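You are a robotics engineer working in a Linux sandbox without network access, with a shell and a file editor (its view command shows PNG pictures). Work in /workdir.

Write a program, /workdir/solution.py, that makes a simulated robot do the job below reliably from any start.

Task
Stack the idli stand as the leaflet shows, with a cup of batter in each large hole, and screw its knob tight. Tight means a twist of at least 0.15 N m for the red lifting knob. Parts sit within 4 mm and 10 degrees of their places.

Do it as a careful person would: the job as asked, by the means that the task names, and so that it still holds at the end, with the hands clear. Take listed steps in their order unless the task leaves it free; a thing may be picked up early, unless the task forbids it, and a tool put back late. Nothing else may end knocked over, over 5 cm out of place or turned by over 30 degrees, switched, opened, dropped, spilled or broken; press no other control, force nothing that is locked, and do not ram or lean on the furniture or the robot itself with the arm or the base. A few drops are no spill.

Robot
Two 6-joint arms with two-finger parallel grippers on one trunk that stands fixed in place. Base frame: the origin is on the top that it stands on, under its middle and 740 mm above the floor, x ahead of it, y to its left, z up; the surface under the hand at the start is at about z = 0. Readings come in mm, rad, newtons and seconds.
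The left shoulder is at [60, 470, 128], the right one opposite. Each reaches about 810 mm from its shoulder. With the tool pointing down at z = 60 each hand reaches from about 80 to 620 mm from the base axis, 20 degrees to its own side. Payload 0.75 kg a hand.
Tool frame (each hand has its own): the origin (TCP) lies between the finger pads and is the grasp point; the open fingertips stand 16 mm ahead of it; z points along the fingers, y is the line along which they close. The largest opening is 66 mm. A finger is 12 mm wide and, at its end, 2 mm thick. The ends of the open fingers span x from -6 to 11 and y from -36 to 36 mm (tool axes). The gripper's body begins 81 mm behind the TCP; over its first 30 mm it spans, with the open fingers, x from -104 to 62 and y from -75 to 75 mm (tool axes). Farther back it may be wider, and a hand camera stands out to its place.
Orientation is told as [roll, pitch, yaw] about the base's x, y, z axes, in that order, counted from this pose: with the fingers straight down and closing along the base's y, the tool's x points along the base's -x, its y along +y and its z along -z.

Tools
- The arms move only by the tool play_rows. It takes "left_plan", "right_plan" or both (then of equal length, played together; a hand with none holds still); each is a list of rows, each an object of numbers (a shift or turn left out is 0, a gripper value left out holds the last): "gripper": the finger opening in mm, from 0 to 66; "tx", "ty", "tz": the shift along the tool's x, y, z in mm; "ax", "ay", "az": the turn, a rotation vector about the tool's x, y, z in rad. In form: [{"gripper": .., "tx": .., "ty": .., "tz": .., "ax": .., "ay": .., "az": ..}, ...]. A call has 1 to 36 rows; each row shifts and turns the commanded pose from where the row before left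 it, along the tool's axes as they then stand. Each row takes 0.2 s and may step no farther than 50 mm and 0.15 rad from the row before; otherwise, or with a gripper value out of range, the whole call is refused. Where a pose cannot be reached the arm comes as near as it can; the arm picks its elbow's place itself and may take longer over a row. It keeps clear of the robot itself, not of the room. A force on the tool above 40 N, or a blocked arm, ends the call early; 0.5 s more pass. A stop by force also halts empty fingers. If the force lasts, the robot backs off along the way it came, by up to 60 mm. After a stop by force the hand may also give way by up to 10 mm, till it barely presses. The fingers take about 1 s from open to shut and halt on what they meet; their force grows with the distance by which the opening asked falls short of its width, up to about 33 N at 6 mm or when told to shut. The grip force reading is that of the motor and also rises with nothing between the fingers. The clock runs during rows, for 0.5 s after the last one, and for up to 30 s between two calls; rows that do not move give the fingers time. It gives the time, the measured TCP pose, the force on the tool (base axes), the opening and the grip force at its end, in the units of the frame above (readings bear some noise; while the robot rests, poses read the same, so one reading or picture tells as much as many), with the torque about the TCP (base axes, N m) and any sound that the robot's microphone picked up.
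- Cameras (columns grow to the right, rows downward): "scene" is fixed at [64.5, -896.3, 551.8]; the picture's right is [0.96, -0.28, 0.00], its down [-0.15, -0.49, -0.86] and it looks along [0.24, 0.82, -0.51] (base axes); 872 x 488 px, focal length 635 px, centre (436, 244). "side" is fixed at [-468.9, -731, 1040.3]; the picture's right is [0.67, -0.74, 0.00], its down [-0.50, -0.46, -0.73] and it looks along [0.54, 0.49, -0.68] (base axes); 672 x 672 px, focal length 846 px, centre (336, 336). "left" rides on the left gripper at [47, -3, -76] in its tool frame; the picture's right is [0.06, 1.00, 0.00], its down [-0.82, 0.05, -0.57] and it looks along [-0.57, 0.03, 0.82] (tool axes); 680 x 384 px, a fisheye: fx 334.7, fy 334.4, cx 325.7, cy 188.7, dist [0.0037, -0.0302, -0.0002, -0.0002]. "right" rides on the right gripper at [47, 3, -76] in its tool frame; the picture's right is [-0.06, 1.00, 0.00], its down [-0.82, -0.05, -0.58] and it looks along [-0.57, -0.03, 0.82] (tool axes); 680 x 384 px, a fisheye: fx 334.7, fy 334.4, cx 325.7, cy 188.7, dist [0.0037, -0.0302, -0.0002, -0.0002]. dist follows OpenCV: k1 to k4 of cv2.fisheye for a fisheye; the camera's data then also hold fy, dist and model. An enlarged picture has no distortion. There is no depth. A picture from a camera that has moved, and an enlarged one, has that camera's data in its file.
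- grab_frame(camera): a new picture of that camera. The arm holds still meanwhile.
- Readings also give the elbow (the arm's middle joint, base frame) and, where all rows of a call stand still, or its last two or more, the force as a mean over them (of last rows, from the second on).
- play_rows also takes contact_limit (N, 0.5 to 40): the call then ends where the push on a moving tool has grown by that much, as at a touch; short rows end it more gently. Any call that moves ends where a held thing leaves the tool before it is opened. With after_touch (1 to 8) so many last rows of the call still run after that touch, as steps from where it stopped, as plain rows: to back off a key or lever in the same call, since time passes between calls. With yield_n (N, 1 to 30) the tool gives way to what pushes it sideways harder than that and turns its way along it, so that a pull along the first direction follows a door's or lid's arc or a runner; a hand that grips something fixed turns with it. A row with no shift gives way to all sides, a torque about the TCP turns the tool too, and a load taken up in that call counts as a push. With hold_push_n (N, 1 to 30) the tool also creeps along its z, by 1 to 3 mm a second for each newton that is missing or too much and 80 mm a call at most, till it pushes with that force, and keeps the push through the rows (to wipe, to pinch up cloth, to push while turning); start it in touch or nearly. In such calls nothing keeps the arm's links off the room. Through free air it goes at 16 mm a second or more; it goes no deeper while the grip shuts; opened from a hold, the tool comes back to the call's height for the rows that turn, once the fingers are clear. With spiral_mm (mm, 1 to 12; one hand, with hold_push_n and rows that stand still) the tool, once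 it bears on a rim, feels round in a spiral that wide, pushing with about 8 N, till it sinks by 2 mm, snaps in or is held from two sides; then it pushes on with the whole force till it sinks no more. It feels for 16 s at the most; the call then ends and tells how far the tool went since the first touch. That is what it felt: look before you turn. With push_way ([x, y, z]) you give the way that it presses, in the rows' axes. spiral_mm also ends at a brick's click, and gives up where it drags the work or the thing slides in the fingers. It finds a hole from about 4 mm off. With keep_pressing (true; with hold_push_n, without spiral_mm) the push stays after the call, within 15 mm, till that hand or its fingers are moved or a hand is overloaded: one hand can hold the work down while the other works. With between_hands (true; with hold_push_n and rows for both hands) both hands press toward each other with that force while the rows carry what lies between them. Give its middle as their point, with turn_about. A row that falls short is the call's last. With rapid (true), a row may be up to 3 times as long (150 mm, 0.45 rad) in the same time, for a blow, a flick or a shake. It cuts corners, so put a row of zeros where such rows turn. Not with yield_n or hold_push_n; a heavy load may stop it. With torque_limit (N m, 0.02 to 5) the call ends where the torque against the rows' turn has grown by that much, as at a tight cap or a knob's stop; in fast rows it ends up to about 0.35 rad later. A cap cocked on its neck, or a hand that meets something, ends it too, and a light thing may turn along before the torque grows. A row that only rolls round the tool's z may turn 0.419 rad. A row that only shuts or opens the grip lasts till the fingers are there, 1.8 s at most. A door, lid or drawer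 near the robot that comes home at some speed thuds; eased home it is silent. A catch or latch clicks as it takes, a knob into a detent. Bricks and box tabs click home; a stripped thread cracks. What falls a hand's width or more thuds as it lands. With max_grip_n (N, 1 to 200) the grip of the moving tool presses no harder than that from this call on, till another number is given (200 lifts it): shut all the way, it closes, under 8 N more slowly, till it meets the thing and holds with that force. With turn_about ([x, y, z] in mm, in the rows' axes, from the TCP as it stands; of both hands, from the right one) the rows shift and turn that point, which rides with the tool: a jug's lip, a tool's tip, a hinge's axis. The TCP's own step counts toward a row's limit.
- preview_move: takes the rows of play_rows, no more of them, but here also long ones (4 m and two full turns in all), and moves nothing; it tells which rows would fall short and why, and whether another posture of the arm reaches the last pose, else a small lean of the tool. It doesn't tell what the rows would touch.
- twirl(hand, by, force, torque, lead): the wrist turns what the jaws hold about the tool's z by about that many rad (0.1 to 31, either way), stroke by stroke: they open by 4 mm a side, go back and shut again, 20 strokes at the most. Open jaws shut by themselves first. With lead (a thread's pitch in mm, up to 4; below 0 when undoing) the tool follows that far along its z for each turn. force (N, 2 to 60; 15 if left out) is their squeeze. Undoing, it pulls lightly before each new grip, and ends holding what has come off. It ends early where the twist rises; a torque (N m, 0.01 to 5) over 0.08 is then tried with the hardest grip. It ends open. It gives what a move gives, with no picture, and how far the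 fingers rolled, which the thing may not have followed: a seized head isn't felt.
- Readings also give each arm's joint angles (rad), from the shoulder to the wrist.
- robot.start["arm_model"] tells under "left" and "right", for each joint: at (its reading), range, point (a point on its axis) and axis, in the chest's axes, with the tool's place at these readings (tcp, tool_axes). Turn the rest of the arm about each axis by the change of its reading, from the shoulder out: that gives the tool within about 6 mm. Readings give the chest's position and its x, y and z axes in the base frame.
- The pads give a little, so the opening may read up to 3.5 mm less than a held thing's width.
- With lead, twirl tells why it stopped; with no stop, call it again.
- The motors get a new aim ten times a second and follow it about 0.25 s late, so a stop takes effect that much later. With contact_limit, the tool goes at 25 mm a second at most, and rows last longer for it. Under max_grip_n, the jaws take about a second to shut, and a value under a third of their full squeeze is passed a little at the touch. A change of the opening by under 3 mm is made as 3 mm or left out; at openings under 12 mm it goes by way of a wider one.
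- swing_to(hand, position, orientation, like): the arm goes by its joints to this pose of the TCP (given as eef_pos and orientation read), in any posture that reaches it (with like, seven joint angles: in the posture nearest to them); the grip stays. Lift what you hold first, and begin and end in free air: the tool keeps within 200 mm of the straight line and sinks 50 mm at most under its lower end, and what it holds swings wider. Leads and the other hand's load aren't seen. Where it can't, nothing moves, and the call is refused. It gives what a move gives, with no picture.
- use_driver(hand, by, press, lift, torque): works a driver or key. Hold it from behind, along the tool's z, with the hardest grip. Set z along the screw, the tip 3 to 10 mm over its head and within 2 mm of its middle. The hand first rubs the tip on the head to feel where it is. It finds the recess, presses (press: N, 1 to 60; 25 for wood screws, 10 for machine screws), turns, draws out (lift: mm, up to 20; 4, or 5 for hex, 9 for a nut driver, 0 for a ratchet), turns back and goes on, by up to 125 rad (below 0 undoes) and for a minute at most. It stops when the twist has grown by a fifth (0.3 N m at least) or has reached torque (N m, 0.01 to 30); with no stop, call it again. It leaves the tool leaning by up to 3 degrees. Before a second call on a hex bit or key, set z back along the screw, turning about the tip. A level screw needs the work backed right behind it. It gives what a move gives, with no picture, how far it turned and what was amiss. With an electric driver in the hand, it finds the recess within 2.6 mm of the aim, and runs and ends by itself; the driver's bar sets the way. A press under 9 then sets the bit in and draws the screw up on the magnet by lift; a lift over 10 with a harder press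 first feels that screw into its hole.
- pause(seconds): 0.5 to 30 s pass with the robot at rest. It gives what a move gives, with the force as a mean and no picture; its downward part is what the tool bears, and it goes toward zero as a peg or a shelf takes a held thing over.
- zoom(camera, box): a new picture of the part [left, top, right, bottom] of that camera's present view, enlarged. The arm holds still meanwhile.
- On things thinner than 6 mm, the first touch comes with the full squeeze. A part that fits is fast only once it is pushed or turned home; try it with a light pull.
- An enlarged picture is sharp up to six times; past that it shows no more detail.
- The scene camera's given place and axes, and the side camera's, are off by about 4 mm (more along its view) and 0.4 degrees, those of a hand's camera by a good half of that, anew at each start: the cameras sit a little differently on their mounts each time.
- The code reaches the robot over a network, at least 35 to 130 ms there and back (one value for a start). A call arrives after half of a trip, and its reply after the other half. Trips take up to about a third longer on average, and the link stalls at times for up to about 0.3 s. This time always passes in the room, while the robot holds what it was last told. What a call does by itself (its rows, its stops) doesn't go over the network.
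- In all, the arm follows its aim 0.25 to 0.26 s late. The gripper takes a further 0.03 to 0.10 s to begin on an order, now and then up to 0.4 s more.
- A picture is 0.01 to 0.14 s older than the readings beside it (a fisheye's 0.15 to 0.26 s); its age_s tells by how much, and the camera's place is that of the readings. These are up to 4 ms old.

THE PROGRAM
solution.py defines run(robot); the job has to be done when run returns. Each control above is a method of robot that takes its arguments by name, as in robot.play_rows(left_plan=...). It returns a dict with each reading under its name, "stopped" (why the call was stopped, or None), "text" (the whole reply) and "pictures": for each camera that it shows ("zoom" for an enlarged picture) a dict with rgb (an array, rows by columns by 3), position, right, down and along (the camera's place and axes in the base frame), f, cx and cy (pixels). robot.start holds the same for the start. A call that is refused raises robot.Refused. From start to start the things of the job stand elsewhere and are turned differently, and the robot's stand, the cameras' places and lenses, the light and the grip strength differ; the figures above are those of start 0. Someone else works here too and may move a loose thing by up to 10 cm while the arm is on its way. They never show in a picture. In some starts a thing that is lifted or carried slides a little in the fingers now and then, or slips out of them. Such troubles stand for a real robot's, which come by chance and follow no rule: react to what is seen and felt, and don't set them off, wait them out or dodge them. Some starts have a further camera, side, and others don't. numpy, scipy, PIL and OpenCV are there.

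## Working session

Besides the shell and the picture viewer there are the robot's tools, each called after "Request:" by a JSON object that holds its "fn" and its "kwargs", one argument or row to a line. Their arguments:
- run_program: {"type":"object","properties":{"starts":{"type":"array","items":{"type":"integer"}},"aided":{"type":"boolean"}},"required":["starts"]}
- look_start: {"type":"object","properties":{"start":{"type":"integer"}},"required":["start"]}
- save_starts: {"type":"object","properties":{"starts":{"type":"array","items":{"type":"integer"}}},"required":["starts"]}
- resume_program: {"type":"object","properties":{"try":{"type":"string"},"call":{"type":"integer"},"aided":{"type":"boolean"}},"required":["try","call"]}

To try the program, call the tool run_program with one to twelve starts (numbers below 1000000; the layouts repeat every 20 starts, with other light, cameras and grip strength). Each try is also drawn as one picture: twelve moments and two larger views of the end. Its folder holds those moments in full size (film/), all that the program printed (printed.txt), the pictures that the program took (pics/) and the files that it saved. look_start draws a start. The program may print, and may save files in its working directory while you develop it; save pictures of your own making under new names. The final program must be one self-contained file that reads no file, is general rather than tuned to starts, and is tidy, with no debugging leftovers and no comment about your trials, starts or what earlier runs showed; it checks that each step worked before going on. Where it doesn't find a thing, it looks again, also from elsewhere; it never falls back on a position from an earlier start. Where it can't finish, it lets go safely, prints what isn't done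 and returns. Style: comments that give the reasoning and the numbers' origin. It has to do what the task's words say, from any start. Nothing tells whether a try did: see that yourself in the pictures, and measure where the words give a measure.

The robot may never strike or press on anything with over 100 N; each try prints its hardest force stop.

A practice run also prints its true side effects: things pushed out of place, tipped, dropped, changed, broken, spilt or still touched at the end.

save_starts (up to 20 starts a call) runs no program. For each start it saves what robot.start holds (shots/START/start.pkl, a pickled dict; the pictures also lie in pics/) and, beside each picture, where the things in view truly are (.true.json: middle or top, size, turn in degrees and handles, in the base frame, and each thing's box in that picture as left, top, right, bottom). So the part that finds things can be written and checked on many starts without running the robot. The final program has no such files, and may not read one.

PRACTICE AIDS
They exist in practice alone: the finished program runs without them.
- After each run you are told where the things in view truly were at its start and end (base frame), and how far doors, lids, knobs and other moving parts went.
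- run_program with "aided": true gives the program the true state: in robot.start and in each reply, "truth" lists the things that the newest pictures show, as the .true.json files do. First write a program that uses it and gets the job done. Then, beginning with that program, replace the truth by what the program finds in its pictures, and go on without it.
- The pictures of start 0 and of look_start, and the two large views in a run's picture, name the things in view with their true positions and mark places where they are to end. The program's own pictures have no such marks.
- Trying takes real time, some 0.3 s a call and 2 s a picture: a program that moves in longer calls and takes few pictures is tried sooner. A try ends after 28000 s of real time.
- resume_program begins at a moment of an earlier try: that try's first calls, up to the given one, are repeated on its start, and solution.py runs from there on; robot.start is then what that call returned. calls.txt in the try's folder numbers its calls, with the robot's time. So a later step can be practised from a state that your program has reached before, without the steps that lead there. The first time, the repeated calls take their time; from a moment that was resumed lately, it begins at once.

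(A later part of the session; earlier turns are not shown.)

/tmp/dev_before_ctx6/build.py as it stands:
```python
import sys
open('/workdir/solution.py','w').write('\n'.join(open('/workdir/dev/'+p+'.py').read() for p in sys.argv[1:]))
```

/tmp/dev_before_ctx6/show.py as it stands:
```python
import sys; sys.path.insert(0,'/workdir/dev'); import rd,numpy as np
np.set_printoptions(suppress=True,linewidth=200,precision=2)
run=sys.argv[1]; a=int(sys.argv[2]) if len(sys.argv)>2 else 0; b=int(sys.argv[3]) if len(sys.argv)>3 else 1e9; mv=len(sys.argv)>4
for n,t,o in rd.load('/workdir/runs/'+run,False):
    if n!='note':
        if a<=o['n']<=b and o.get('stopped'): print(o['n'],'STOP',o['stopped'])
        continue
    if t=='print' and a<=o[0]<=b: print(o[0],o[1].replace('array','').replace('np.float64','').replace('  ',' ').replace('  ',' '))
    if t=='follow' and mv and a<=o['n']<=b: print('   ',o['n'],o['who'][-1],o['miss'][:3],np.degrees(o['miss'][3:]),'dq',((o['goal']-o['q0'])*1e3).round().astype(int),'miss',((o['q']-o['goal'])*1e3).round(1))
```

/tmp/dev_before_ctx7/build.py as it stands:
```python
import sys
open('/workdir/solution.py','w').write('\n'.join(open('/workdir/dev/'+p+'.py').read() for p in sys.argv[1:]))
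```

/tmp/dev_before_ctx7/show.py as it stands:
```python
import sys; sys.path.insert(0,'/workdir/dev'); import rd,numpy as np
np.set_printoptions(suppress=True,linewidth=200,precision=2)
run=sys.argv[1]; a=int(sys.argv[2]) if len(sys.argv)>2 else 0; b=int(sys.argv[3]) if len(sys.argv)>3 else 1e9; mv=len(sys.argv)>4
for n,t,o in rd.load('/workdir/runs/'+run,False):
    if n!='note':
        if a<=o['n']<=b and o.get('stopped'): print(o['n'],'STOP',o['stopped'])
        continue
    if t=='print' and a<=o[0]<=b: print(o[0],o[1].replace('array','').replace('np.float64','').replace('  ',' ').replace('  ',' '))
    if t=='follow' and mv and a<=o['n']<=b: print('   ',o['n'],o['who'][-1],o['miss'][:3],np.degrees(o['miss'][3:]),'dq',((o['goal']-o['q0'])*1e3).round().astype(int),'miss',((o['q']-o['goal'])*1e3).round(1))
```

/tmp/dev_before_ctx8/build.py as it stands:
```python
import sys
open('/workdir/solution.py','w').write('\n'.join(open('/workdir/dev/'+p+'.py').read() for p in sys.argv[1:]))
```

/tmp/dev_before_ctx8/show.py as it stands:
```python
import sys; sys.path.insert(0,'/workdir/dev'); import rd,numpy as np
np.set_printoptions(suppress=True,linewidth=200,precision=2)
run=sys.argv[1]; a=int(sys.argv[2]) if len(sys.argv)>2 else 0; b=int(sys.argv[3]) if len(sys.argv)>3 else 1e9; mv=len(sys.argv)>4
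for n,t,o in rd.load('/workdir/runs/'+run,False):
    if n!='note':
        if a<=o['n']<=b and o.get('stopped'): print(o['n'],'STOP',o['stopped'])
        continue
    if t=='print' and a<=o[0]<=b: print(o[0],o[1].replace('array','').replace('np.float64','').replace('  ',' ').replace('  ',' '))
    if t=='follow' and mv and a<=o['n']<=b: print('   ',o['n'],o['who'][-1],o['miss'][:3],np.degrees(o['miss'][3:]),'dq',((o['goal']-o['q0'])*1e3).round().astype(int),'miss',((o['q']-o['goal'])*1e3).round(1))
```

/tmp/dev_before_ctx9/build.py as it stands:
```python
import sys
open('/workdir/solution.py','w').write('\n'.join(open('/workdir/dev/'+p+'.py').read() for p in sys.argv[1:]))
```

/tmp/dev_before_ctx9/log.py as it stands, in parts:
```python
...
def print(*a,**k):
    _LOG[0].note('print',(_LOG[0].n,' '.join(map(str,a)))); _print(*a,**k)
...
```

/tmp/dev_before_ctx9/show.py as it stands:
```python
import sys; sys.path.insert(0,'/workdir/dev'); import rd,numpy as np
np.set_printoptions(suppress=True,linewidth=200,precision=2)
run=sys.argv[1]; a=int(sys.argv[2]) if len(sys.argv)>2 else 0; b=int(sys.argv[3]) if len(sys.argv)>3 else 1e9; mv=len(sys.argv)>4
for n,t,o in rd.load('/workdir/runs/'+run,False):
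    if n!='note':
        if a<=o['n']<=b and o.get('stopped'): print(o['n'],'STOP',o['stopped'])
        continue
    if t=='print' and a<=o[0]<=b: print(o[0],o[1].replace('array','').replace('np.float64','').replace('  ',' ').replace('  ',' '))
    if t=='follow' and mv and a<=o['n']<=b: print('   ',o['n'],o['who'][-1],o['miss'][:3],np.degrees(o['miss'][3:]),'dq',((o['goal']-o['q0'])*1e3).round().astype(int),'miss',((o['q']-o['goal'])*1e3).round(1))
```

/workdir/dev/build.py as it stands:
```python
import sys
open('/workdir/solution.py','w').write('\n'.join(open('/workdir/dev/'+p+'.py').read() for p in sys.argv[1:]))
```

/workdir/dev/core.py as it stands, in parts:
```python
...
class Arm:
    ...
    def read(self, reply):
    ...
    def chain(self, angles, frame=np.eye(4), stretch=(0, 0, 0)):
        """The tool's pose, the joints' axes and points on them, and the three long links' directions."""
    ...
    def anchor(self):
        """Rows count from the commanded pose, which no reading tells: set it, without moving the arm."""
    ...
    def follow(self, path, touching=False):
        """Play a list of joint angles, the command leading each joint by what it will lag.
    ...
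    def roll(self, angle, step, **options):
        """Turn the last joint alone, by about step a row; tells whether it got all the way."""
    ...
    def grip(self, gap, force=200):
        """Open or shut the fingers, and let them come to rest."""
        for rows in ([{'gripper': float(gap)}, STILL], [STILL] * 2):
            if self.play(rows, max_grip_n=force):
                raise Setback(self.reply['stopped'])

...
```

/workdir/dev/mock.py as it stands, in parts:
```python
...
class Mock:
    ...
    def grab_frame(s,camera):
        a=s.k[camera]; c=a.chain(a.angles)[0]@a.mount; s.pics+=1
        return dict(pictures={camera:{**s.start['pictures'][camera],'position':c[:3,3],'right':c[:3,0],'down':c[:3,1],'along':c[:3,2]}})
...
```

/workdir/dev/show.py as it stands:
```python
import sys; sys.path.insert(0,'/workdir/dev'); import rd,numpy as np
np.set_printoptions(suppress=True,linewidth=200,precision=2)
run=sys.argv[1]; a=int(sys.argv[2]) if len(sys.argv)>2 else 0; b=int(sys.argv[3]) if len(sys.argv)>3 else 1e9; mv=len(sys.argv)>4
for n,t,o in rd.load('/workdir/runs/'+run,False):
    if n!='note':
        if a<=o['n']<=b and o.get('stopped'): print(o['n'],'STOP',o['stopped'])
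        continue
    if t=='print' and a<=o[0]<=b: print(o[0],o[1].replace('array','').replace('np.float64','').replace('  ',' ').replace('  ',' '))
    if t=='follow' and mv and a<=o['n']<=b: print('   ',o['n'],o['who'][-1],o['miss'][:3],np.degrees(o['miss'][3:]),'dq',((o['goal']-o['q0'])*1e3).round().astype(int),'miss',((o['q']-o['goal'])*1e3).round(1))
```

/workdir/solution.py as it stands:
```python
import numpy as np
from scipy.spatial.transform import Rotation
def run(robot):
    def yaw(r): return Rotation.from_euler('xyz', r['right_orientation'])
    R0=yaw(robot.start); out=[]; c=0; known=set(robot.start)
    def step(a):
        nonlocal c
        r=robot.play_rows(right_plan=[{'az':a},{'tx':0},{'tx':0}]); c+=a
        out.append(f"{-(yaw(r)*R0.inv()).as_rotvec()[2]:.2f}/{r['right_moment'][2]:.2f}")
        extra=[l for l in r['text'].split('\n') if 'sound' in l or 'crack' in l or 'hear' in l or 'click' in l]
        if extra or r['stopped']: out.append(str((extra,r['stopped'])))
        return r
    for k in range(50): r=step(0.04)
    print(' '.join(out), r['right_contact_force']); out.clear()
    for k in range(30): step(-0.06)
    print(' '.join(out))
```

```bash
cd /workdir && sed -n 276,306p dev/job.py; cat runs/029_start84/printed.txt | cut -c1-1500; cat runs/027_start84/printed.txt | cut -c1-1500; cat runs/028_start83/printed.txt | cut -c1-1500; for r in runs/026_*; do python3 dev/show.py $(basename $r) | grep twists | cut -c1-260; done
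```

```text
        self.survey.list_parts()

    def approach(self, arm, hover, sight):
        """Carry the held part to hover(), and look at it and, by sight(picture), at the stand."""
        scene, known = self.scene, self.scene.stand.tip[:3, 3]
        for second_time in (False, True):
            scene.travel(arm, hover())
            self.check_grip(arm)
            picture = arm.look()
            self.measure_held(picture)
            if sight(picture) or second_time:
                return
            scene.park(arm)  # the empty hand has the freer view
            self.survey.find_stand(self.other(arm))
            if level_distance(known, scene.stand.tip[:3, 3]) > 12:
                if not scene.stand.has_play:  # with one tier, enough of the post is free to set it back by
                    self.withdraw(self.right)
                    self.persist('setting the stand back', self.right, self.bring_stand_near)
                raise Setback('the stand was no longer where it had been seen')
            scene.park(self.other(arm))

    def place(self, arm, kind, seat, put):
        """Bring a part to its seat (in the uppermost plate's frame) by put(seat), and see that it is there."""
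        self.scene.park(self.other(arm))
        if self.let_go_at is None:
            put(seat)
        at_stand = level_distance(self.let_go_at, self.scene.stand.tip[:3, 3]) < PLATE.radius
        seated, astray = self.inspect(arm, kind, seat) if at_stand else (False, None)
        if seated:
            self.let_go_at = None
            return
0.04/0.36 0.08/0.43 0.11/0.42 0.15/0.45 0.19/0.46 0.23/0.43 0.28/0.38 0.32/0.41 0.36/0.32 0.40/0.34 0.45/0.16 0.48/0.23 0.53/0.25 0.57/0.20 0.61/0.26 0.65/0.29 0.69/0.34 0.73/0.10 0.76/0.29 0.81/0.24 0.84/0.49 0.88/0.47 0.91/0.47 0.97/0.09 1.01/0.11 1.05/0.18 1.09/0.06 1.12/0.21 1.16/0.37 1.19/0.42 1.23/0.36 1.28/0.34 1.31/0.24 1.36/0.19 1.40/0.15 1.44/0.26 1.48/0.25 1.52/0.22 1.56/0.13 1.59/0.36 1.64/0.07 1.67/0.08 1.72/0.04 1.76/0.00 ([], 'stopped in row 3 (right hand): the held thing left the tool; the commanded pose is now the measured one') 1.79/0.13 1.82/0.10 1.87/0.09 1.91/0.08 1.94/0.08 1.99/0.12 [1.8, 4.1, 5.1]
1.94/-0.07 1.88/-0.06 1.82/-0.08 1.76/-0.04 1.70/-0.09 1.64/-0.06 1.58/-0.09 1.52/-0.07 1.47/-0.08 1.41/-0.10 1.34/-0.11 1.28/-0.10 1.22/-0.07 1.17/-0.09 1.11/-0.08 1.04/-0.10 0.99/-0.08 0.93/-0.10 0.87/-0.09 0.81/-0.11 0.75/-0.10 0.69/-0.03 0.63/-0.05 0.57/-0.07 0.51/-0.06 0.46/-0.10 0.40/-0.06 0.33/-0.08 0.28/-0.09 0.22/-0.08
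start [0.09, -0.09, 0.36] 28.3
0.000/0.0040/0.24 -0.004/0.0050/0.12 -0.008/0.0050/0.17 -0.012/0.0050/-0.02 -0.016/0.0050/0.00 -0.020/0.0040/-0.14 -0.024/0.0040/-0.11 -0.028/-0.0060/-0.30 -0.032/-0.0070/-0.23 -0.036/-0.0090/-0.15 -0.040/-0.0160/-0.29 -0.044/-0.0190/-0.17 -0.048/-0.0210/-0.12 -0.052/-0.0260/-0.24 -0.056/-0.0300/-0.17 -0.060/-0.0320/-0.11 -0.064/-0.0370/-0.24 -0.076/-0.0440/-0.28 -0.088/-0.0610/-0.24 -0.100/-0.0699/-0.28 -0.112/-0.0869/-0.24 -0.124/-0.0939/-0.19 -0.136/-0.1119/-0.20 -0.148/-0.1189/-0.24 -0.160/-0.1359/-0.22 -0.172/-0.1469/-0.23 -0.184/-0.1559/-0.20 -0.196/-0.1729/-0.24 -0.208/-0.1809/-0.21 -0.220/-0.1919/-0.28 -0.232/-0.2109/-0.19 -0.272/-0.2461/-0.20 -0.312/-0.2861/-0.24 -0.352/-0.3271/-0.17 -0.392/-0.3631/-0.17 -0.432/-0.4101/-0.18 -0.472/-0.4491/-0.16 -0.512/-0.4871/-0.14 -0.552/-0.5251/-0.14 -0.592/-0.5661/-0.15 -0.632/-0.6061/-0.14 -0.672/-0.6461/-0.09 -0.712/-0.6931/-0.12 -0.752/-0.7281/-0.10 -0.792/-0.7661/-0.11
start [-0.05, -0.05, 0.35] 28.5
0.000/0.0040/0.24 -0.004/0.0070/0.22 -0.008/0.0070/0.08 -0.012/0.0071/-0.05 -0.016/0.0071/-0.07 -0.020/0.0001/-0.21 -0.024/-0.0009/-0.14 -0.028/-0.0029/-0.21 -0.032/-0.0049/-0.13 -0.036/-0.0099/-0.23 -0.040/-0.0119/-0.17 -0.044/-0.0129/-0.11 -0.048/-0.0169/-0.18 -0.052/-0.0278/-0.19 -0.056/-0.0308/-0.19 -0.060/-0.0330/-0.11 -0.064/-0.0399/-0.21 -0.076/-0.0469/-0.22 -0.088/-0.0578/-0.27 -0.100/-0.0708/-0.29 -0.112/-0.0818/-0.25 -0.124/-0.0888/-0.23 -0.136/-0.1076/-0.12 -0.148/-0.1166/-0.31 -0.160/-0.1286/-0.26 -0.172/-0.1426/-0.23 -0.184/-0.1516/-0.25 -0.196/-0.1725/-0.26 -0.208/-0.1805/-0.23 -0.220/-0.1885/-0.20 -0.232/-0.2085/-0.23 -0.272/-0.2454/-0.19 -0.312/-0.2813/-0.24 -0.352/-0.3223/-0.20 -0.392/-0.3671/-0.21 -0.432/-0.4042/-0.13 -0.472/-0.4471/-0.15 -0.512/-0.4872/-0.15 -0.552/-0.5262/-0.14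 -0.592/-0.5710/-0.14 -0.632/-0.6079/-0.13 -0.672/-0.6528/-0.15 -0.712/-0.6808/-0.13 -0.752/-0.7277/-0.08 -0.792/-0.7656/-0.12
609 twists 0.11 [0. 0.18 0.17 0.16 0.14 0.17 0.2 0.24 0.19 0.19 0.19 0.19 0.25 0.22 0.2 0.2 0.28 0.26] -1.933 [1.1, 1.5, 10.3]
643 twists 0.11 [0. 0.18 0.21 0.16 0.18 0.19 0.22 0.22 0.2 0.21 0.25 0.2 0.26 0.26] -1.842 [1.4, 1.2, 10.9]
607 twists 0.08 [0. 0.22 0.13 0.16 0.19 0.19 0.17 0.21 0.21 0.22 0.26 0.26] -2.023 [0.3, 0.5, 4.4]
632 twists 0.11 [0. 0.1 0.16 0.18 0.15 0.23 0.2 0.22 0.15 0.2 0.23 0.23 0.25 0.26] -2.014 [0.7, -3.5, 0.2]
622 twists 0.07 [0. 0.18 0.17 0.21 0.19 0.24 0.22 0.23 0.25 0.26] -1.973 [-1.3, -3.6, -0.4]
601 twists 0.08 [0. 0.16 0.23 0.19 0.19 0.22 0.23 0.2 0.19 0.2 0.23 0.26 0.25] -1.979 [1.8, 5.7, 8.4]
642 twists 0.1 [0. 0.18 0.18 0.15 0.18 0.2 0.16 0.19 0.21 0.24 0.22 0.27 0.23 0.27 0.23 0.25 0.26 0.22 0.29 0.28] -1.805 [-1.0, -3.4, 0.3]
592 twists 0.1 [0. 0.2 0.24 0.21 0.24 0.26 0.21 0.24 0.23 0.26 0.26] -1.972 [1.3, 0.8, 5.0]
603 twists 0.1 [ 0. 0.14 0.14 0.22 0.21 0.19 0.22 0.2 0.26 0.22 0.25 0.26 0.25 0.21 0.2 0.19 0.16 0.1 -0.06 0.08 0.01 -0.02] -1.586 [0.3, -2.1, 4.6]
635 twists 0.1 [0. 0.19 0.23 0.24 0.2 0.2 0.22 0.23 0.2 0.23 0.21 0.02 0. 0.05 0.02 0.03 0.09 0.09 0.08 0.15 0.15 0.21] -1.855 [0.1, -4.3, -0.2]
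650 twists 0.1 [0. 0.18 0.19 0.28 0.28] -2.18 [0.5, 2.8, 5.1]
611 twists 0.08 [0. 0.19 0.17 0.21 0.22 0.24 0.21 0.23 0.28 0.24 0.25 0.26] -1.865 [-0.8, -2.6, -1.0]
617 twists 0.09 [0. 0.1 0.14 0.15 0.12 0.16 0.15 0.15 0.14 0.18 0.19 0.17 0.21 0.22 0.22 0.21 0.22 0.24 0.24 0.27 0.29] -1.444 [-0.3, -0.3, 3.8]
604 twists 0.13 [0. 0.1 0.07 0.1 0.15 0.13 0.13 0.14 0.14 0.17 0.19 0.16 0.22 0.15 0.23 0.2 0.25 0.25] -1.68 [-0.5, -2.6, -1.1]
```

```bash
cd /workdir && sed -n 400,690p dev/core.py
```

```text
    # A joint hangs below its command under its load, and friction, which grows with the load, keeps it
    # behind. In rad, and rad per N m; fitted to the commands and readings of slow moves.
    SAG = np.array([0, 0.003, 0.003, 0.012, 0.012, 0])
    PLAY = np.array([0.0045, 0.0005, 0.0015, 0.0018, 0.0018, 0.005])
    PLAY_PER_LOAD = np.array([0, 0.0017, 0.002, 0, 0, 0])

    def __init__(self, robot, name):
        self.robot, self.name = robot, name
        model, joints = robot.start['arm_model'][name], [0, 1, 3, 4, 5, 6]  # the third joint is a dummy
        chest = np.array(robot.start['chest position'])
        self.zero = np.array(model['at'])[joints]
        self.limits = np.array(model['range'])[joints]
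        self.limits[4, 0] = 0.15  # through a straight wrist, the joints on both sides of it would flip
        self.pivots = np.array(model['point'])[joints] + chest
        self.axes = unit(np.array(model['axis'])[joints])
        self.home = pose(model['tcp'] + chest, Rotation.from_matrix(np.array(model['tool_axes']).T).as_matrix())
        self.shoulder = self.pivots[1]
        self.errors = np.zeros(len(self.ERROR_SIZES))
        self.aim = None  # the joint angles of the commanded pose, while that is known
        self.push = np.zeros(6)  # how hard each joint leans on its friction, from -1 to 1
        self.bias = np.zeros(6)  # what the joints lately lagged beyond the model
        self.read(robot.start)
        self.mount = inverse(self.read_pose) @ camera_pose(robot.start['pictures'][name])
        self.gain = exposure_gain(robot.start['pictures'][name]['rgb'])
        self.whole_picture = Picture(robot.start['pictures'][name], self)

    def read(self, reply):
        name = self.name
        self.reply = reply
        axes = Rotation.from_euler('xyz', reply[name + '_orientation']).as_matrix() @ FINGERS_DOWN
        self.read_pose = pose(reply[name + '_eef_pos'], axes)
        # The pose is read ten times finer than the joint angles, so these are worked out from it.
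        self.angles = self.angles_for(self.read_pose, np.array(reply[name + '_joint angles'])[[0, 1, 3, 4, 5, 6]])
        self.gap = reply[name + '_finger_gap']

    def chain(self, angles, frame=np.eye(4), stretch=(0, 0, 0)):
        """The tool's pose, the joints' axes and points on them, and the three long links' directions."""
        axes, pivots, links = [], [], []
        for joint in range(6):
            axis, pivot = self.axes[joint], self.pivots[joint]
            axes.append(frame[:3, :3] @ axis)
            pivots.append(carry(frame, pivot))
            turn = rotation(axis * (angles[joint] - self.zero[joint]))
            frame = frame @ pose(pivot - turn @ pivot, turn)
            if joint in (1, 2, 4):
                links.append(frame[:3, :3] @ unit(self.pivots[joint + 1] - pivot))
                frame = shifted(frame, links[-1] * stretch[len(links) - 1])
        return frame @ self.home, np.array(axes), np.array(pivots), np.array(links)

    def gravity_torques(self, angles):
        """Rough torques (N m) on the four joints that carry weight: masses at elbow, wrist and hand."""
        tool, axes, pivots, _ = self.chain(angles)
        masses = ((2, pivots[2], 0.6), (3, pivots[4], 0.5), (6, carry(tool, [-10, 0, -110]), 0.6))
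        return np.array([sum(-0.00981 * mass * np.cross(point - pivots[joint], UP) @ axes[joint]
                             for beyond, point, mass in masses if beyond > joint) for joint in range(1, 5)])

    def true_chain(self, angles, torques=None):
        errors = self.errors
        torques = self.gravity_torques(angles) if torques is None else torques
        turn = rotation(errors[9:12])
        base = pose(errors[6:9] + self.shoulder - turn @ self.shoulder, turn)
        return self.chain(angles + errors[:6] + np.r_[0, errors[18:22] * torques, 0], base, errors[22:])

    def true_tool(self, angles):
        return self.true_chain(angles)[0]

    def true_mount(self):
        return self.mount @ pose(self.errors[12:15], rotation(self.errors[15:18]))

    @property
    def tool(self):
        return self.true_tool(self.angles)

    def sensitivity(self, angles, torques, seen):
        """The base-frame pose of something seen by the camera, and how each error moves it."""
        tool, axes, pivots, links = self.true_chain(angles, torques)
        camera = tool @ self.true_mount()
        frame = camera @ seen

        def turns(about, through):
            return np.c_[np.cross(about, frame[:3, 3] - through), about]

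        def shifts(along):
            return np.c_[along, np.zeros((3, 3))]

        joints, camera_axes = turns(axes, pivots), camera[:3, :3].T
        return frame, camera, np.vstack([joints, shifts(np.eye(3)), turns(np.eye(3), self.shoulder),
                                         shifts(camera_axes), turns(camera_axes, camera[:3, 3]),
                                         joints[1:5] * torques[:, None], shifts(links)]).T

    def angles_for(self, goal, angles, chain=None):
        """Newton's method from the given angles; by the readings' geometry unless a chain is given."""
        scale = np.r_[1, 1, 1, 200, 200, 200]
        for _ in range(25):
            tool, axes, pivots, _ = (chain or self.chain)(angles)
            miss = difference(goal, tool) * scale
            if np.abs(miss).max() < 0.01:
                break
            jacobian = np.c_[np.cross(axes, tool[:3, 3] - pivots), axes].T * scale[:, None]
            step = np.linalg.solve(jacobian.T @ jacobian + 4 * np.eye(6), jacobian.T @ miss)
            angles = angles + step / max(1, np.abs(step).max() / 0.5)
            angles[2] = max(angles[2], self.limits[2, 0])
        return angles

    def strain(self, tool):
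        """How far the wrist is from the shoulder, and how far the hand is turned from straight out."""
        wrist = carry(tool, WRIST) - self.shoulder
        return np.linalg.norm(wrist), abs(wrap(heading(tool) - np.arctan2(wrist[1], wrist[0])))

    def is_easy(self, tool):
        """A quick test of reach, with room for corrections: the arm is 606 mm long, the hand turns 175 degrees."""
        stretch, twist = self.strain(tool)
        return 150 < stretch < 595 and twist < 165 * DEG

    def reach(self, goal, angles=None):
        """The angles that put the true tool at goal, or None if a joint would come near its end."""
        wrist = carry(goal, WRIST) - self.shoulder
        if np.linalg.norm(wrist) > 603:
            return None
        if angles is None:
            side = self.axes[0, 2]
            angles = np.array([side * np.arctan2(wrist[1], wrist[0]), 0, 1.5, 0, 1.4, 0])
            angles[5] = wrap(angles[0] - side * heading(goal))
            angles = self.angles_for(goal, angles)
            angles[5] = wrap(angles[5])
        torques = self.gravity_torques(angles)
        angles = self.angles_for(goal, angles, lambda trial: self.true_chain(trial, torques))
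        inside = (angles > self.limits[:, 0] + 0.06).all() and (angles < self.limits[:, 1] - 0.06).all()
        there = np.abs(difference(goal, self.true_chain(angles, torques)[0])).max() < 0.05
        return angles if inside and there else None

    def lag(self, angles, push):
        """How far the command is ahead of joints at these angles."""
        load = np.r_[0, self.gravity_torques(angles), 0]
        return push * (self.PLAY + self.PLAY_PER_LOAD * np.abs(load)) - self.SAG * load + self.bias

    def call(self, control, **arguments):
        try:
            self.read(control(**arguments))
        except self.robot.Refused as refusal:
            self.aim = None
            raise Setback(f'a move of the {self.name} hand was refused: {refusal}')
        for name in self.reply:
            if 'out of reach' in name:  # the command has stayed where the arm got to
                self.aim = None
                raise Setback(name)

    def anchor(self):
        """Rows count from the commanded pose, which no reading tells: set it, without moving the arm."""
        self.push, self.bias = np.zeros(6), np.zeros(6)
        aim = self.angles + self.lag(self.angles, 0)
        command = self.chain(aim)[0]
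        orientation = Rotation.from_matrix(command[:3, :3] @ FINGERS_DOWN).as_euler('xyz')
        self.call(self.robot.swing_to, hand=self.name, position=command[:3, 3].tolist(),
                  orientation=orientation.tolist(), like=np.insert(self.angles, 2, 0).tolist())
        self.aim = aim

    def play(self, rows, **options):
        """Play rows; tells why the robot stopped early, if it did. The command is then no longer known."""
        self.call(self.robot.play_rows, **{self.name + '_plan': rows}, **options)
        if self.reply['stopped']:
            self.aim = None
        return self.reply['stopped']

    def follow(self, path, touching=False):
        """Play a list of joint angles, the command leading each joint by what it will lag.

        What a move through free air ends short is added to later commands, though not in full:
        the joints stick and jump by chance, too.
        """
        if self.aim is None:
            self.anchor()
        aim, push, before, rows = self.aim, self.push, self.angles, []
        for angles in path:
            # Undoing the play of shoulder or elbow is too coarse a step for errors of a few mrad.
            push = np.clip(push + (angles - before) / [0.0005, 0.002, 0.002, 0.001, 0.001, 0.001], -1, 1)
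            command, aim, before = self.chain(aim)[0], angles + self.lag(angles, push), angles
            step = difference(inverse(command) @ self.chain(aim)[0], np.eye(4))
            rows.append(dict(zip(('tx', 'ty', 'tz', 'ax', 'ay', 'az'), step.tolist())))
        stopped = self.play(rows + [STILL] * 2)
        if stopped:
            raise Setback(stopped)
        self.aim, self.push = aim, push
        if touching:
            return
        if self.miss(self.true_tool(path[-1]))[2] > 8:  # in free air it ends less than 6 mm high
            self.aim = None
            raise Setback(f'something is in the way of the {self.name} hand')
        self.bias = self.bias + 0.7 * np.clip(path[-1] - self.angles, -0.02, 0.02)

    def roll(self, angle, step, **options):
        """Turn the last joint alone, by about step a row; tells whether it got all the way."""
        if self.aim is None:
            self.anchor()
        count = int(np.ceil(abs(angle) / step))
        if self.play([{'az': angle / count}] * count + [STILL] * 2, **options):
            return False
        self.aim = self.aim + np.r_[np.zeros(5), angle]
        return True

    def way(self, start, goal):
        """The poses between two poses, by share of the way.

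        The wrist goes round the shoulder and the hand never turns through the gap in its range,
        so the whole way is in reach if its ends are. The turn about the vertical is kept apart
        from the change of lean, which leaves a held thing level.
        """
        def polar(tool):
            x, y, _ = carry(tool, WRIST) - self.shoulder
            bearing = np.arctan2(y, x)
            return np.array([np.hypot(x, y), bearing, tool[2, 3], bearing + wrap(heading(tool) - bearing)])

        first, change = polar(start), polar(goal) - polar(start)
        rest = rotation_vector(start[:3, :3].T @ rotation(-UP * change[3]) @ goal[:3, :3])

        def at(share):
            radius, bearing, z, _ = first + share * change
            axes = rotation(UP * change[3] * share) @ start[:3, :3] @ rotation(rest * share)
            x, y, _ = self.shoulder + radius * np.array([np.cos(bearing), np.sin(bearing), 0]) - axes @ WRIST
            return pose([x, y, z], axes)
        return at

    def line_to(self, goal, pace=30.0, touching=False):
        """Move the true tool to goal, at most pace mm a row, easing in and out."""
        if self.reach(goal) is None:
            raise Setback(f'the {self.name} hand cannot reach {goal[:3, 3].round()}')
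        at = self.way(self.tool, goal)
        steps = np.array([difference(at(share + 0.1), at(share)) for share in np.arange(10) / 10])
        # A row may turn 0.15 rad, of which the joints' play can take up a fifth.
        rows = 10 * max(np.linalg.norm(steps[:, :3], axis=1).max() / pace, np.linalg.norm(steps[:, 3:], axis=1).max() / 0.11)
        count = max(int(np.ceil(rows)), 1)
        # A long soft end keeps the joints from swinging past.
        ramp = np.ones(min(count, 3) + 1)
        speeds = np.convolve(np.convolve(np.ones(count), ramp), ramp[1:])
        shares = np.cumsum(speeds) / speeds.sum()
        for part in np.array_split(shares, len(shares) // 34 + 1):
            angles, path = self.angles, []
            for share in part:
                angles = self.angles_for(at(share), angles, self.true_chain)
                path.append(angles)
            self.follow(path, touching or part[-1] < shares[-1])

    def miss(self, goal, point=FINGERTIPS):
        """How far a point of the tool frame is from where goal would put it."""
        return carry(self.tool, point) - carry(goal, point)

    def land(self, goal, point=FINGERTIPS, within=1.5, tries=3):
        """Come down to goal through free air, till a point of the tool frame is within so many mm of its place.

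        From rest the joints do not take small steps, they jump by 1 to 3 mm. So a miss is mended
        by rising a little and coming down again, with all joints in motion.
        """
        self.line_to(goal, 8)
        for _ in range(tries - 1):
            miss = self.miss(goal, point)
            if np.hypot(*miss[:2]) < within and abs(miss[2]) < 2:
                break
            self.follow([self.angles_for(shifted(goal, UP * z), self.angles, self.true_chain)
                         for z in (4, 7, 7, 5, 3, 1.2, 0)])

    def grip(self, gap, force=200):
        """Open or shut the fingers, and let them come to rest."""
        for rows in ([{'gripper': float(gap)}, STILL], [STILL] * 2):
            if self.play(rows, max_grip_n=force):
                raise Setback(self.reply['stopped'])

    def look(self):
        return Picture(self.robot.grab_frame(camera=self.name)['pictures'][self.name], self)

    def look_closely(self, point, across):
        """An enlarged picture of about so many mm round a point (base frame), at 6 pixels to the mm."""
        whole = self.whole_picture
        point = carry(inverse(self.tool @ self.true_mount()), point)
        half = np.clip(across / 2 * whole.focal[0] / np.linalg.norm(point), 57, 180)  # 57: six times
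        middle = np.clip(whole.project(point), half, whole.size - half)
        box = [int(value) for value in np.r_[middle - half, middle + half]]
        data = self.robot.zoom(camera=self.name, box=box)['pictures']['zoom']
        return Picture(data, self, 6 * np.linalg.norm(point) / data['f'])


# ---------------------------------------------------------------- calibration

class Mark:
    """A level thing that stands still, as a landmark: x, y, z and yaw of its frame."""

    def __init__(self, point, yaw=0.0, height_spread=0.2):
        self.state = np.r_[point, yaw].astype(float)
        self.height, self.height_spread = point[2], height_spread

    @property
    def point(self):
```

```bash
cd /workdir && python3 dev/show.py 026_start81 560 660 m | cut -c1-220 | tail -60; ls runs/026_start81 runs/026_start81/film
```

```text
560  sight knob ((0.81), (0.81), True)
560 knob ((0.81), ([215.6, 0.6, 178.8])) [ 0.402 -1.792 -1.43 ]
    563 line_to [-0.1  -0.1   2.96] [ 0.32 -0.11  0.34] dq [  0   0  11   0 -10   0] miss [ 0.2 -5.1 -1.5  0.   0.7 -5.8]
564 stroke True 2.429 [-0.2, 0.01, 0.04] [-0.3, 1.7, 0.1] 28.5
568  sight knob ((0.83), (0.83), True)
568 knob ((0.83), ([214.9, 0.3, 178.1])) [-0.221 -1.393 -1.476]
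571 stroke True 2.44 [-0.23, 0.13, 0.14] [1.8, 7.7, 3.7] 28.5
575  sight knob ((0.81), (0.81), True)
575 knob ((0.81), ([213.9, 0. , 177.3])) [ 0.522 -0.881 -0.963]
    576 line_to [-1.33 -0.27 -0.96] [ 0.25 -0.23  0.75] dq [  6  30 -70  -7  70  -9] miss [  3.4  -8.1  16.5  -2.5 -13.9  -9.8]
    577 line_to [ 0.43  0.96 -0.8 ] [0.05 0.05 0.22] dq [-3  7  6  2 -7 10] miss [-0.7  4.  -3.9  1.1 -0.6 -4.6]
580 STOP stopped in row 3 (right hand): the torque grew by the amount asked; the commanded pose is now the measured one
580 stroke False -2.006 [0.02, 0.02, -0.3] [-0.4, -2.1, 0.0] 28.5
    582 line_to [-0.01 -0.11  6.94] [ 0.42 -0.12 -0.06] dq [  0  -1  25   0 -24   0] miss [ -0.1  -6.1 -13.    0.2  11.6   0.9]
603 twists 0.1 [ 0. 0.14 0.14 0.22 0.21 0.19 0.22 0.2 0.26 0.22 0.25 0.26 0.25 0.21 0.2 0.19 0.16 0.1 -0.06 0.08 0.01 -0.02] -1.586 [0.3, -2.1, 4.6]
607  sight knob ((0.81), (0.81), True)
607 knob ((0.81), ([213.7, -0.1, 177.2])) [ 2.622 -0.541 -3.498]
    608 line_to [-0.19  0.4  -1.03] [ 0.21  0.06 -0.16] dq [  5   8 -44   1  45 -10] miss [-0.3 -1.7  6.2  2.1 -7.7  2.8]
    609 line_to [0.19 0.4  0.67] [-0.24 -0.2  -0.08] dq [  0   0  16  -2 -13  -3] miss [ 1.7  4.6 -9.8 -4.6  8.1  2.8]
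612 STOP stopped in row 2 (right hand): the torque grew by the amount asked; the commanded pose is now the measured one
612 stroke False -2.267 [0.05, 0.0, -0.23] [0.9, 1.4, 0.5] 28.5
    614 line_to [ 0.   -0.01  6.95] [ 0.32 -0.18  0.11] dq [  0  -1  25   0 -24   0] miss [  0.6  -4.5 -15.7  -1.2  13.9  -1.6]
635 twists 0.1 [0. 0.19 0.23 0.24 0.2 0.2 0.22 0.23 0.2 0.23 0.21 0.02 0. 0.05 0.02 0.03 0.09 0.09 0.08 0.15 0.15 0.21] -1.855 [0.1, -4.3, -0.2]
639  sight knob ((0.81), (0.81), True)
639 knob ((0.81), ([213.8, -1.1, 176.8])) [ 2.325 -0.943 -4.631]
    640 line_to [ 0.43 -0.76 -2.09] [-0.17 -0.04 -0.03] dq [  2   5 -43   5  44  -8] miss [-0.7 -0.9  8.4 -1.7 -4.9 -0.2]
    641 line_to [-0.67  0.54 -1.  ] [ 0.01 -0.03  0.01] dq [  1  -1  14   2 -16   0] miss [ 1.8  1.   1.7 -0.5 -2.9  1.7]
644 STOP stopped in row 2 (right hand): the torque grew by the amount asked; the commanded pose is now the measured one
644 stroke False -2.249 [-0.03, 0.02, -0.41] [-1.2, -2.5, -1.1] 28.5
    646 line_to [-0.1  -0.11  6.91] [ 0.63 -0.19 -0.01] dq [  0  -1  25   0 -24   0] miss [ 0.1 -9.6 -7.2  0.2  5.5  0.2]
650 twists 0.1 [0. 0.18 0.19 0.28 0.28] -2.18 [0.5, 2.8, 5.1]
652 Done: the stand is stacked and its knob is tight.
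    653 line_to [ 0.71  0.29 -0.56] [-0.11 -0.1  -0.13] dq [   0   11 -117    0  107    0] miss [-0.3  3.1 -3.3 -2.3  1.4  1.7]
    654 line_to [-0.76 -0.41  0.19] [ 0.03 -0.14 -0.02] dq [-524 -564  721    0 -154 1283] miss [ 1.4 -4.2  4.1 -1.3 -2.   1.8]
    655 line_to [-2.45  0.3  -0.88] [ 0.07  0.03 -0.11] dq [-499 -471  358    9  116 1197] miss [ 3.3 -7.9  8.   1.3  0.1  5.3]
runs/026_start81:
calls.txt
film
film.png
log.pkl
pics
printed.txt
solution.py

runs/026_start81/film:
00_0s.png
01_37s.png
02_94s.png
03_167s.png
04_237s.png
05_337s.png
06_520s.png
07_724s.png
08_898s.png
09_1051s.png
10_1294s.png
11_1482s.png
```

```bash
cd /workdir && cat > dev/expG.py <<'EOF'

def run(robot):
    arm = Arm(robot, 'right'); np.set_printoptions(suppress=True, linewidth=250, precision=2)
    def press(force):
        tool, axes, pivots, _ = arm.chain(arm.angles)
        torques = np.cross(axes, tool[:3, 3] - pivots) @ -UP * force / 1000
        arm.follow([arm.angles + arm.SAG * torques * s for s in (0.33, 0.67, 1)], touching=True)
    def state(n): r = arm.reply; print(n, r['right_eef_pos'], r['right_contact_force'], r['right_moment'], r['right_finger_gap'], r['right_grasp_force'], round(arm.angles[5], 3))
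    state('start')
    arm.anchor(); state('anchored')
    arm.grip(0, 200); state('full grip')
    arm.roll(-1.0, 0.1); state('undone')
    arm.grip(46); arm.anchor(); arm.roll(0.3, 0.1); arm.grip(0, 200); state('regrip')
    robot.grab_frame(camera='right'); robot.grab_frame(camera='scene')
    print(arm.roll(2.0, 0.14, torque_limit=0.12)); state('stroke')
    press(14); state('pressed')
    out = []
    for k in range(36):
        arm.roll(0.02, 0.02); r = arm.reply
        out.append(f"{arm.angles[5]:.2f}/{r['right_moment'][2]:.2f}/{r['right_finger_gap']:.1f}")
        if k % 12 == 11: state('  '); robot.grab_frame(camera='right'); robot.grab_frame(camera='scene')
    print(' '.join(out)); out = []
    for k in range(20):
        arm.roll(-0.03, 0.03); r = arm.reply
        out.append(f"{r['right_moment'][2]:.2f}")
    print(' '.join(out)); state('end')
    arm.grip(66)
EOF
python3 dev/build.py core expG
```

```text
(no output)
```

Request:
{"fn": "resume_program", "kwargs": {
  "try": "026_start84",
  "call": 604
}}

```text
start 84: the program crashed; ended at 1404 s after 0 calls; force stops 0; side effects: idli knob is still touched; picture: runs/030_start84/film.png
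truly, at the start (base frame, mm): idli stand base middle [372.0, 42.0, 82.0], turned -91.0 degrees; idli cup middle [242.0, 501.0, 19.0], turned -90.0 degrees; idli cup middle [242.0, 409.0, 19.0], turned -90.0 degrees; idli cup middle [243.0, 317.0, 19.0], turned -90.0 degrees; idli cup middle [244.0, 225.0, 19.0], turned -90.0 degrees; black spacer middle [253.0, -124.0, 18.0], turned -93.0 degrees; holed idli plate middle [423.0, -192.0, 13.0], turned -93.0 degrees; idli cup middle [347.0, 502.0, 19.0], turned -90.0 degrees; idli cup middle [347.0, 410.0, 19.0], turned -90.0 degrees; idli cup middle [348.0, 318.0, 19.0], turned -90.0 degrees; idli cup middle [349.0, 226.0, 19.0], turned -90.0 degrees; black spacer middle [251.0, -179.0, 18.0], turned -93.0 degrees; holed idli plate middle [279.0, -372.0, 13.0], turned -93.0 degrees; idli cup middle [452.0, 503.0, 19.0], turned -90.0 degrees; idli cup middle [452.0, 411.0, 19.0], turned -90.0 degrees; idli cup middle [453.0, 319.0, 19.0], turned -90.0 degrees
truly, at the end (base frame, mm): idli stand base middle [222.0, 9.0, 82.0], turned -72.0 degrees; idli cup middle [267.0, -13.0, 109.0], turned 25.0 degrees; idli cup middle [245.0, 54.0, 65.0], turned 62.0 degrees; idli cup middle [244.0, 55.0, 22.0], turned 139.0 degrees; idli cup middle [267.0, -14.0, 22.0], turned 0.0 degrees; holed idli plate middle [221.0, 9.0, 73.0], turned -163.0 degrees; idli cup middle [176.0, 31.0, 109.0], turned -109.0 degrees; idli cup middle [176.0, 32.0, 65.0], turned -13.0 degrees; idli cup middle [266.0, -14.0, 65.0], turned -72.0 degrees; idli cup middle [199.0, -36.0, 22.0], turned 90.0 degrees; holed idli plate middle [222.0, 9.0, 117.0], turned -71.0 degrees; idli cup middle [243.0, 55.0, 109.0], turned -164.0 degrees;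 idli cup middle [199.0, -37.0, 109.0], turned -38.0 degrees; idli cup middle [198.0, -35.0, 65.0], turned 60.0 degrees; idli cup middle [176.0, 32.0, 22.0], turned -23.0 degrees; black spacer middle [221.0, 9.0, 139.0], turned 78.0 degrees
Traceback (most recent call last):
  File "solution.py", line 788, in run
    arm = Arm(robot, 'right'); np.set_printoptions(suppress=True, linewidth=250, precision=2)
  File "solution.py", line 422, in __init__
    self.mount = inverse(self.read_pose) @ camera_pose(robot.start['pictures'][name])
                                                       ~~~~~~~~~~~~~~~~~~~~~~~^^^^^^
KeyError: 'right'
```

```bash
cd /workdir && python3 - <<'EOF'
s=open('dev/expG.py').read()
s=s.replace("    arm = Arm(robot, 'right');","    robot.start['pictures'] = robot.grab_frame(camera='right')['pictures']\n    arm = Arm(robot, 'right');")
open('dev/expG.py','w').write(s)
EOF
python3 dev/build.py core expG
```

```text
(no output)
```

Request:
{"fn": "resume_program", "kwargs": {
  "try": "026_start84",
  "call": 604
}}

```text
start 84: the program ran to its end; ended at 1497 s after 80 calls; force stops 0; side effects: none; picture: runs/031_start84/film.png
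truly, at the start (base frame, mm): idli stand base middle [372.0, 42.0, 82.0], turned -91.0 degrees; idli cup middle [242.0, 501.0, 19.0], turned -90.0 degrees; idli cup middle [242.0, 409.0, 19.0], turned -90.0 degrees; idli cup middle [243.0, 317.0, 19.0], turned -90.0 degrees; idli cup middle [244.0, 225.0, 19.0], turned -90.0 degrees; black spacer middle [253.0, -124.0, 18.0], turned -93.0 degrees; holed idli plate middle [423.0, -192.0, 13.0], turned -93.0 degrees; idli cup middle [347.0, 502.0, 19.0], turned -90.0 degrees; idli cup middle [347.0, 410.0, 19.0], turned -90.0 degrees; idli cup middle [348.0, 318.0, 19.0], turned -90.0 degrees; idli cup middle [349.0, 226.0, 19.0], turned -90.0 degrees; black spacer middle [251.0, -179.0, 18.0], turned -93.0 degrees; holed idli plate middle [279.0, -372.0, 13.0], turned -93.0 degrees; idli cup middle [452.0, 503.0, 19.0], turned -90.0 degrees; idli cup middle [452.0, 411.0, 19.0], turned -90.0 degrees; idli cup middle [453.0, 319.0, 19.0], turned -90.0 degrees
truly, at the end (base frame, mm): idli stand base middle [222.0, 8.0, 82.0], turned -73.0 degrees; idli cup middle [266.0, -15.0, 109.0], turned 23.0 degrees; idli cup middle [245.0, 52.0, 65.0], turned 61.0 degrees; idli cup middle [244.0, 53.0, 22.0], turned 138.0 degrees; idli cup middle [266.0, -16.0, 22.0], turned -1.0 degrees; holed idli plate middle [221.0, 8.0, 73.0], turned -164.0 degrees; idli cup middle [176.0, 31.0, 109.0], turned -111.0 degrees; idli cup middle [177.0, 32.0, 65.0], turned -14.0 degrees; idli cup middle [265.0, -17.0, 65.0], turned -74.0 degrees; idli cup middle [198.0, -36.0, 22.0], turned 89.0 degrees; holed idli plate middle [222.0, 8.0, 117.0], turned -73.0 degrees; idli cup middle [244.0, 53.0, 109.0], turned -165.0 degrees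; idli cup middle [198.0, -37.0, 109.0], turned -40.0 degrees; idli cup middle [197.0, -36.0, 65.0], turned 59.0 degrees; idli cup middle [176.0, 31.0, 22.0], turned -24.0 degrees; black spacer middle [221.0, 8.0, 139.0], turned 76.0 degrees
start [222.0, 8.0, 174.9] [-0.6, -2.9, -1.2] [0.09, -0.09, 0.36] 28.3 21.4 -1.68
anchored [222.0, 8.0, 174.9] [-2.2, -7.8, -7.3] [0.35, -0.02, 0.03] 28.3 22.0 -1.678
full grip [222.0, 8.0, 174.9] [-0.4, 0.8, -1.2] [-0.09, -0.09, -0.01] 28.3 32.5 -1.678
undone [221.8, 8.4, 175.0] [-1.5, -3.3, -3.5] [0.25, 0.22, -0.12] 28.3 32.8 -2.67
regrip [220.7, 7.7, 176.3] [0.5, 1.0, 0.5] [-0.29, -0.17, 0.07] 29.0 32.7 -2.378
False
stroke [220.4, 7.5, 176.1] [-2.5, -4.9, -0.3] [0.12, 0.02, -0.3] 29.0 32.9 -1.478
pressed [220.5, 7.5, 176.1] [0.3, 1.5, 13.7] [-0.03, -0.06, 0.09] 29.0 33.2 -1.48
   [220.4, 7.6, 174.0] [0.0, -1.1, 12.2] [0.07, -0.06, 0.28] 28.3 32.8 -1.248
   [220.6, 7.7, 173.8] [0.1, -1.7, 11.8] [0.07, -0.08, 0.41] 28.3 33.4 -1.01
   [221.1, 7.3, 173.6] [0.3, -2.6, 10.5] [0.04, 0.0, 0.56] 28.3 33.7 -0.774
-1.47/0.32/29.0 -1.45/0.27/28.8 -1.42/0.27/28.8 -1.41/0.24/28.8 -1.38/0.25/28.8 -1.36/0.23/28.6 -1.34/0.21/28.6 -1.33/0.15/28.6 -1.30/0.19/28.3 -1.29/0.23/28.3 -1.26/0.18/28.3 -1.25/0.28/28.3 -1.23/0.29/28.3 -1.21/0.34/28.3 -1.19/0.34/28.3 -1.17/0.39/28.3 -1.15/0.35/28.3 -1.13/0.37/28.3 -1.11/0.34/28.3 -1.09/0.41/28.3 -1.07/0.36/28.3 -1.05/0.41/28.3 -1.03/0.40/28.3 -1.01/0.41/28.3 -0.99/0.44/28.3 -0.97/0.41/28.3 -0.95/0.46/28.3 -0.93/0.44/28.3 -0.91/0.49/28.3 -0.90/0.48/28.3 -0.87/0.53/28.3 -0.85/0.49/28.3 -0.84/0.51/28.3 -0.82/0.53/28.3 -0.79/0.52/28.3 -0.77/0.56/28.3
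-0.11 -0.28 -0.37 -0.43 -0.46 -0.45 -0.45 -0.41 -0.47 -0.39 -0.36 -0.37 -0.38 -0.38 -0.30 -0.31 -0.28 -0.30 -0.27 -0.24
end [220.8, 7.2, 172.7] [0.4, 4.4, 16.1] [-0.27, 0.05, -0.24] 28.3 32.8 -1.339
```

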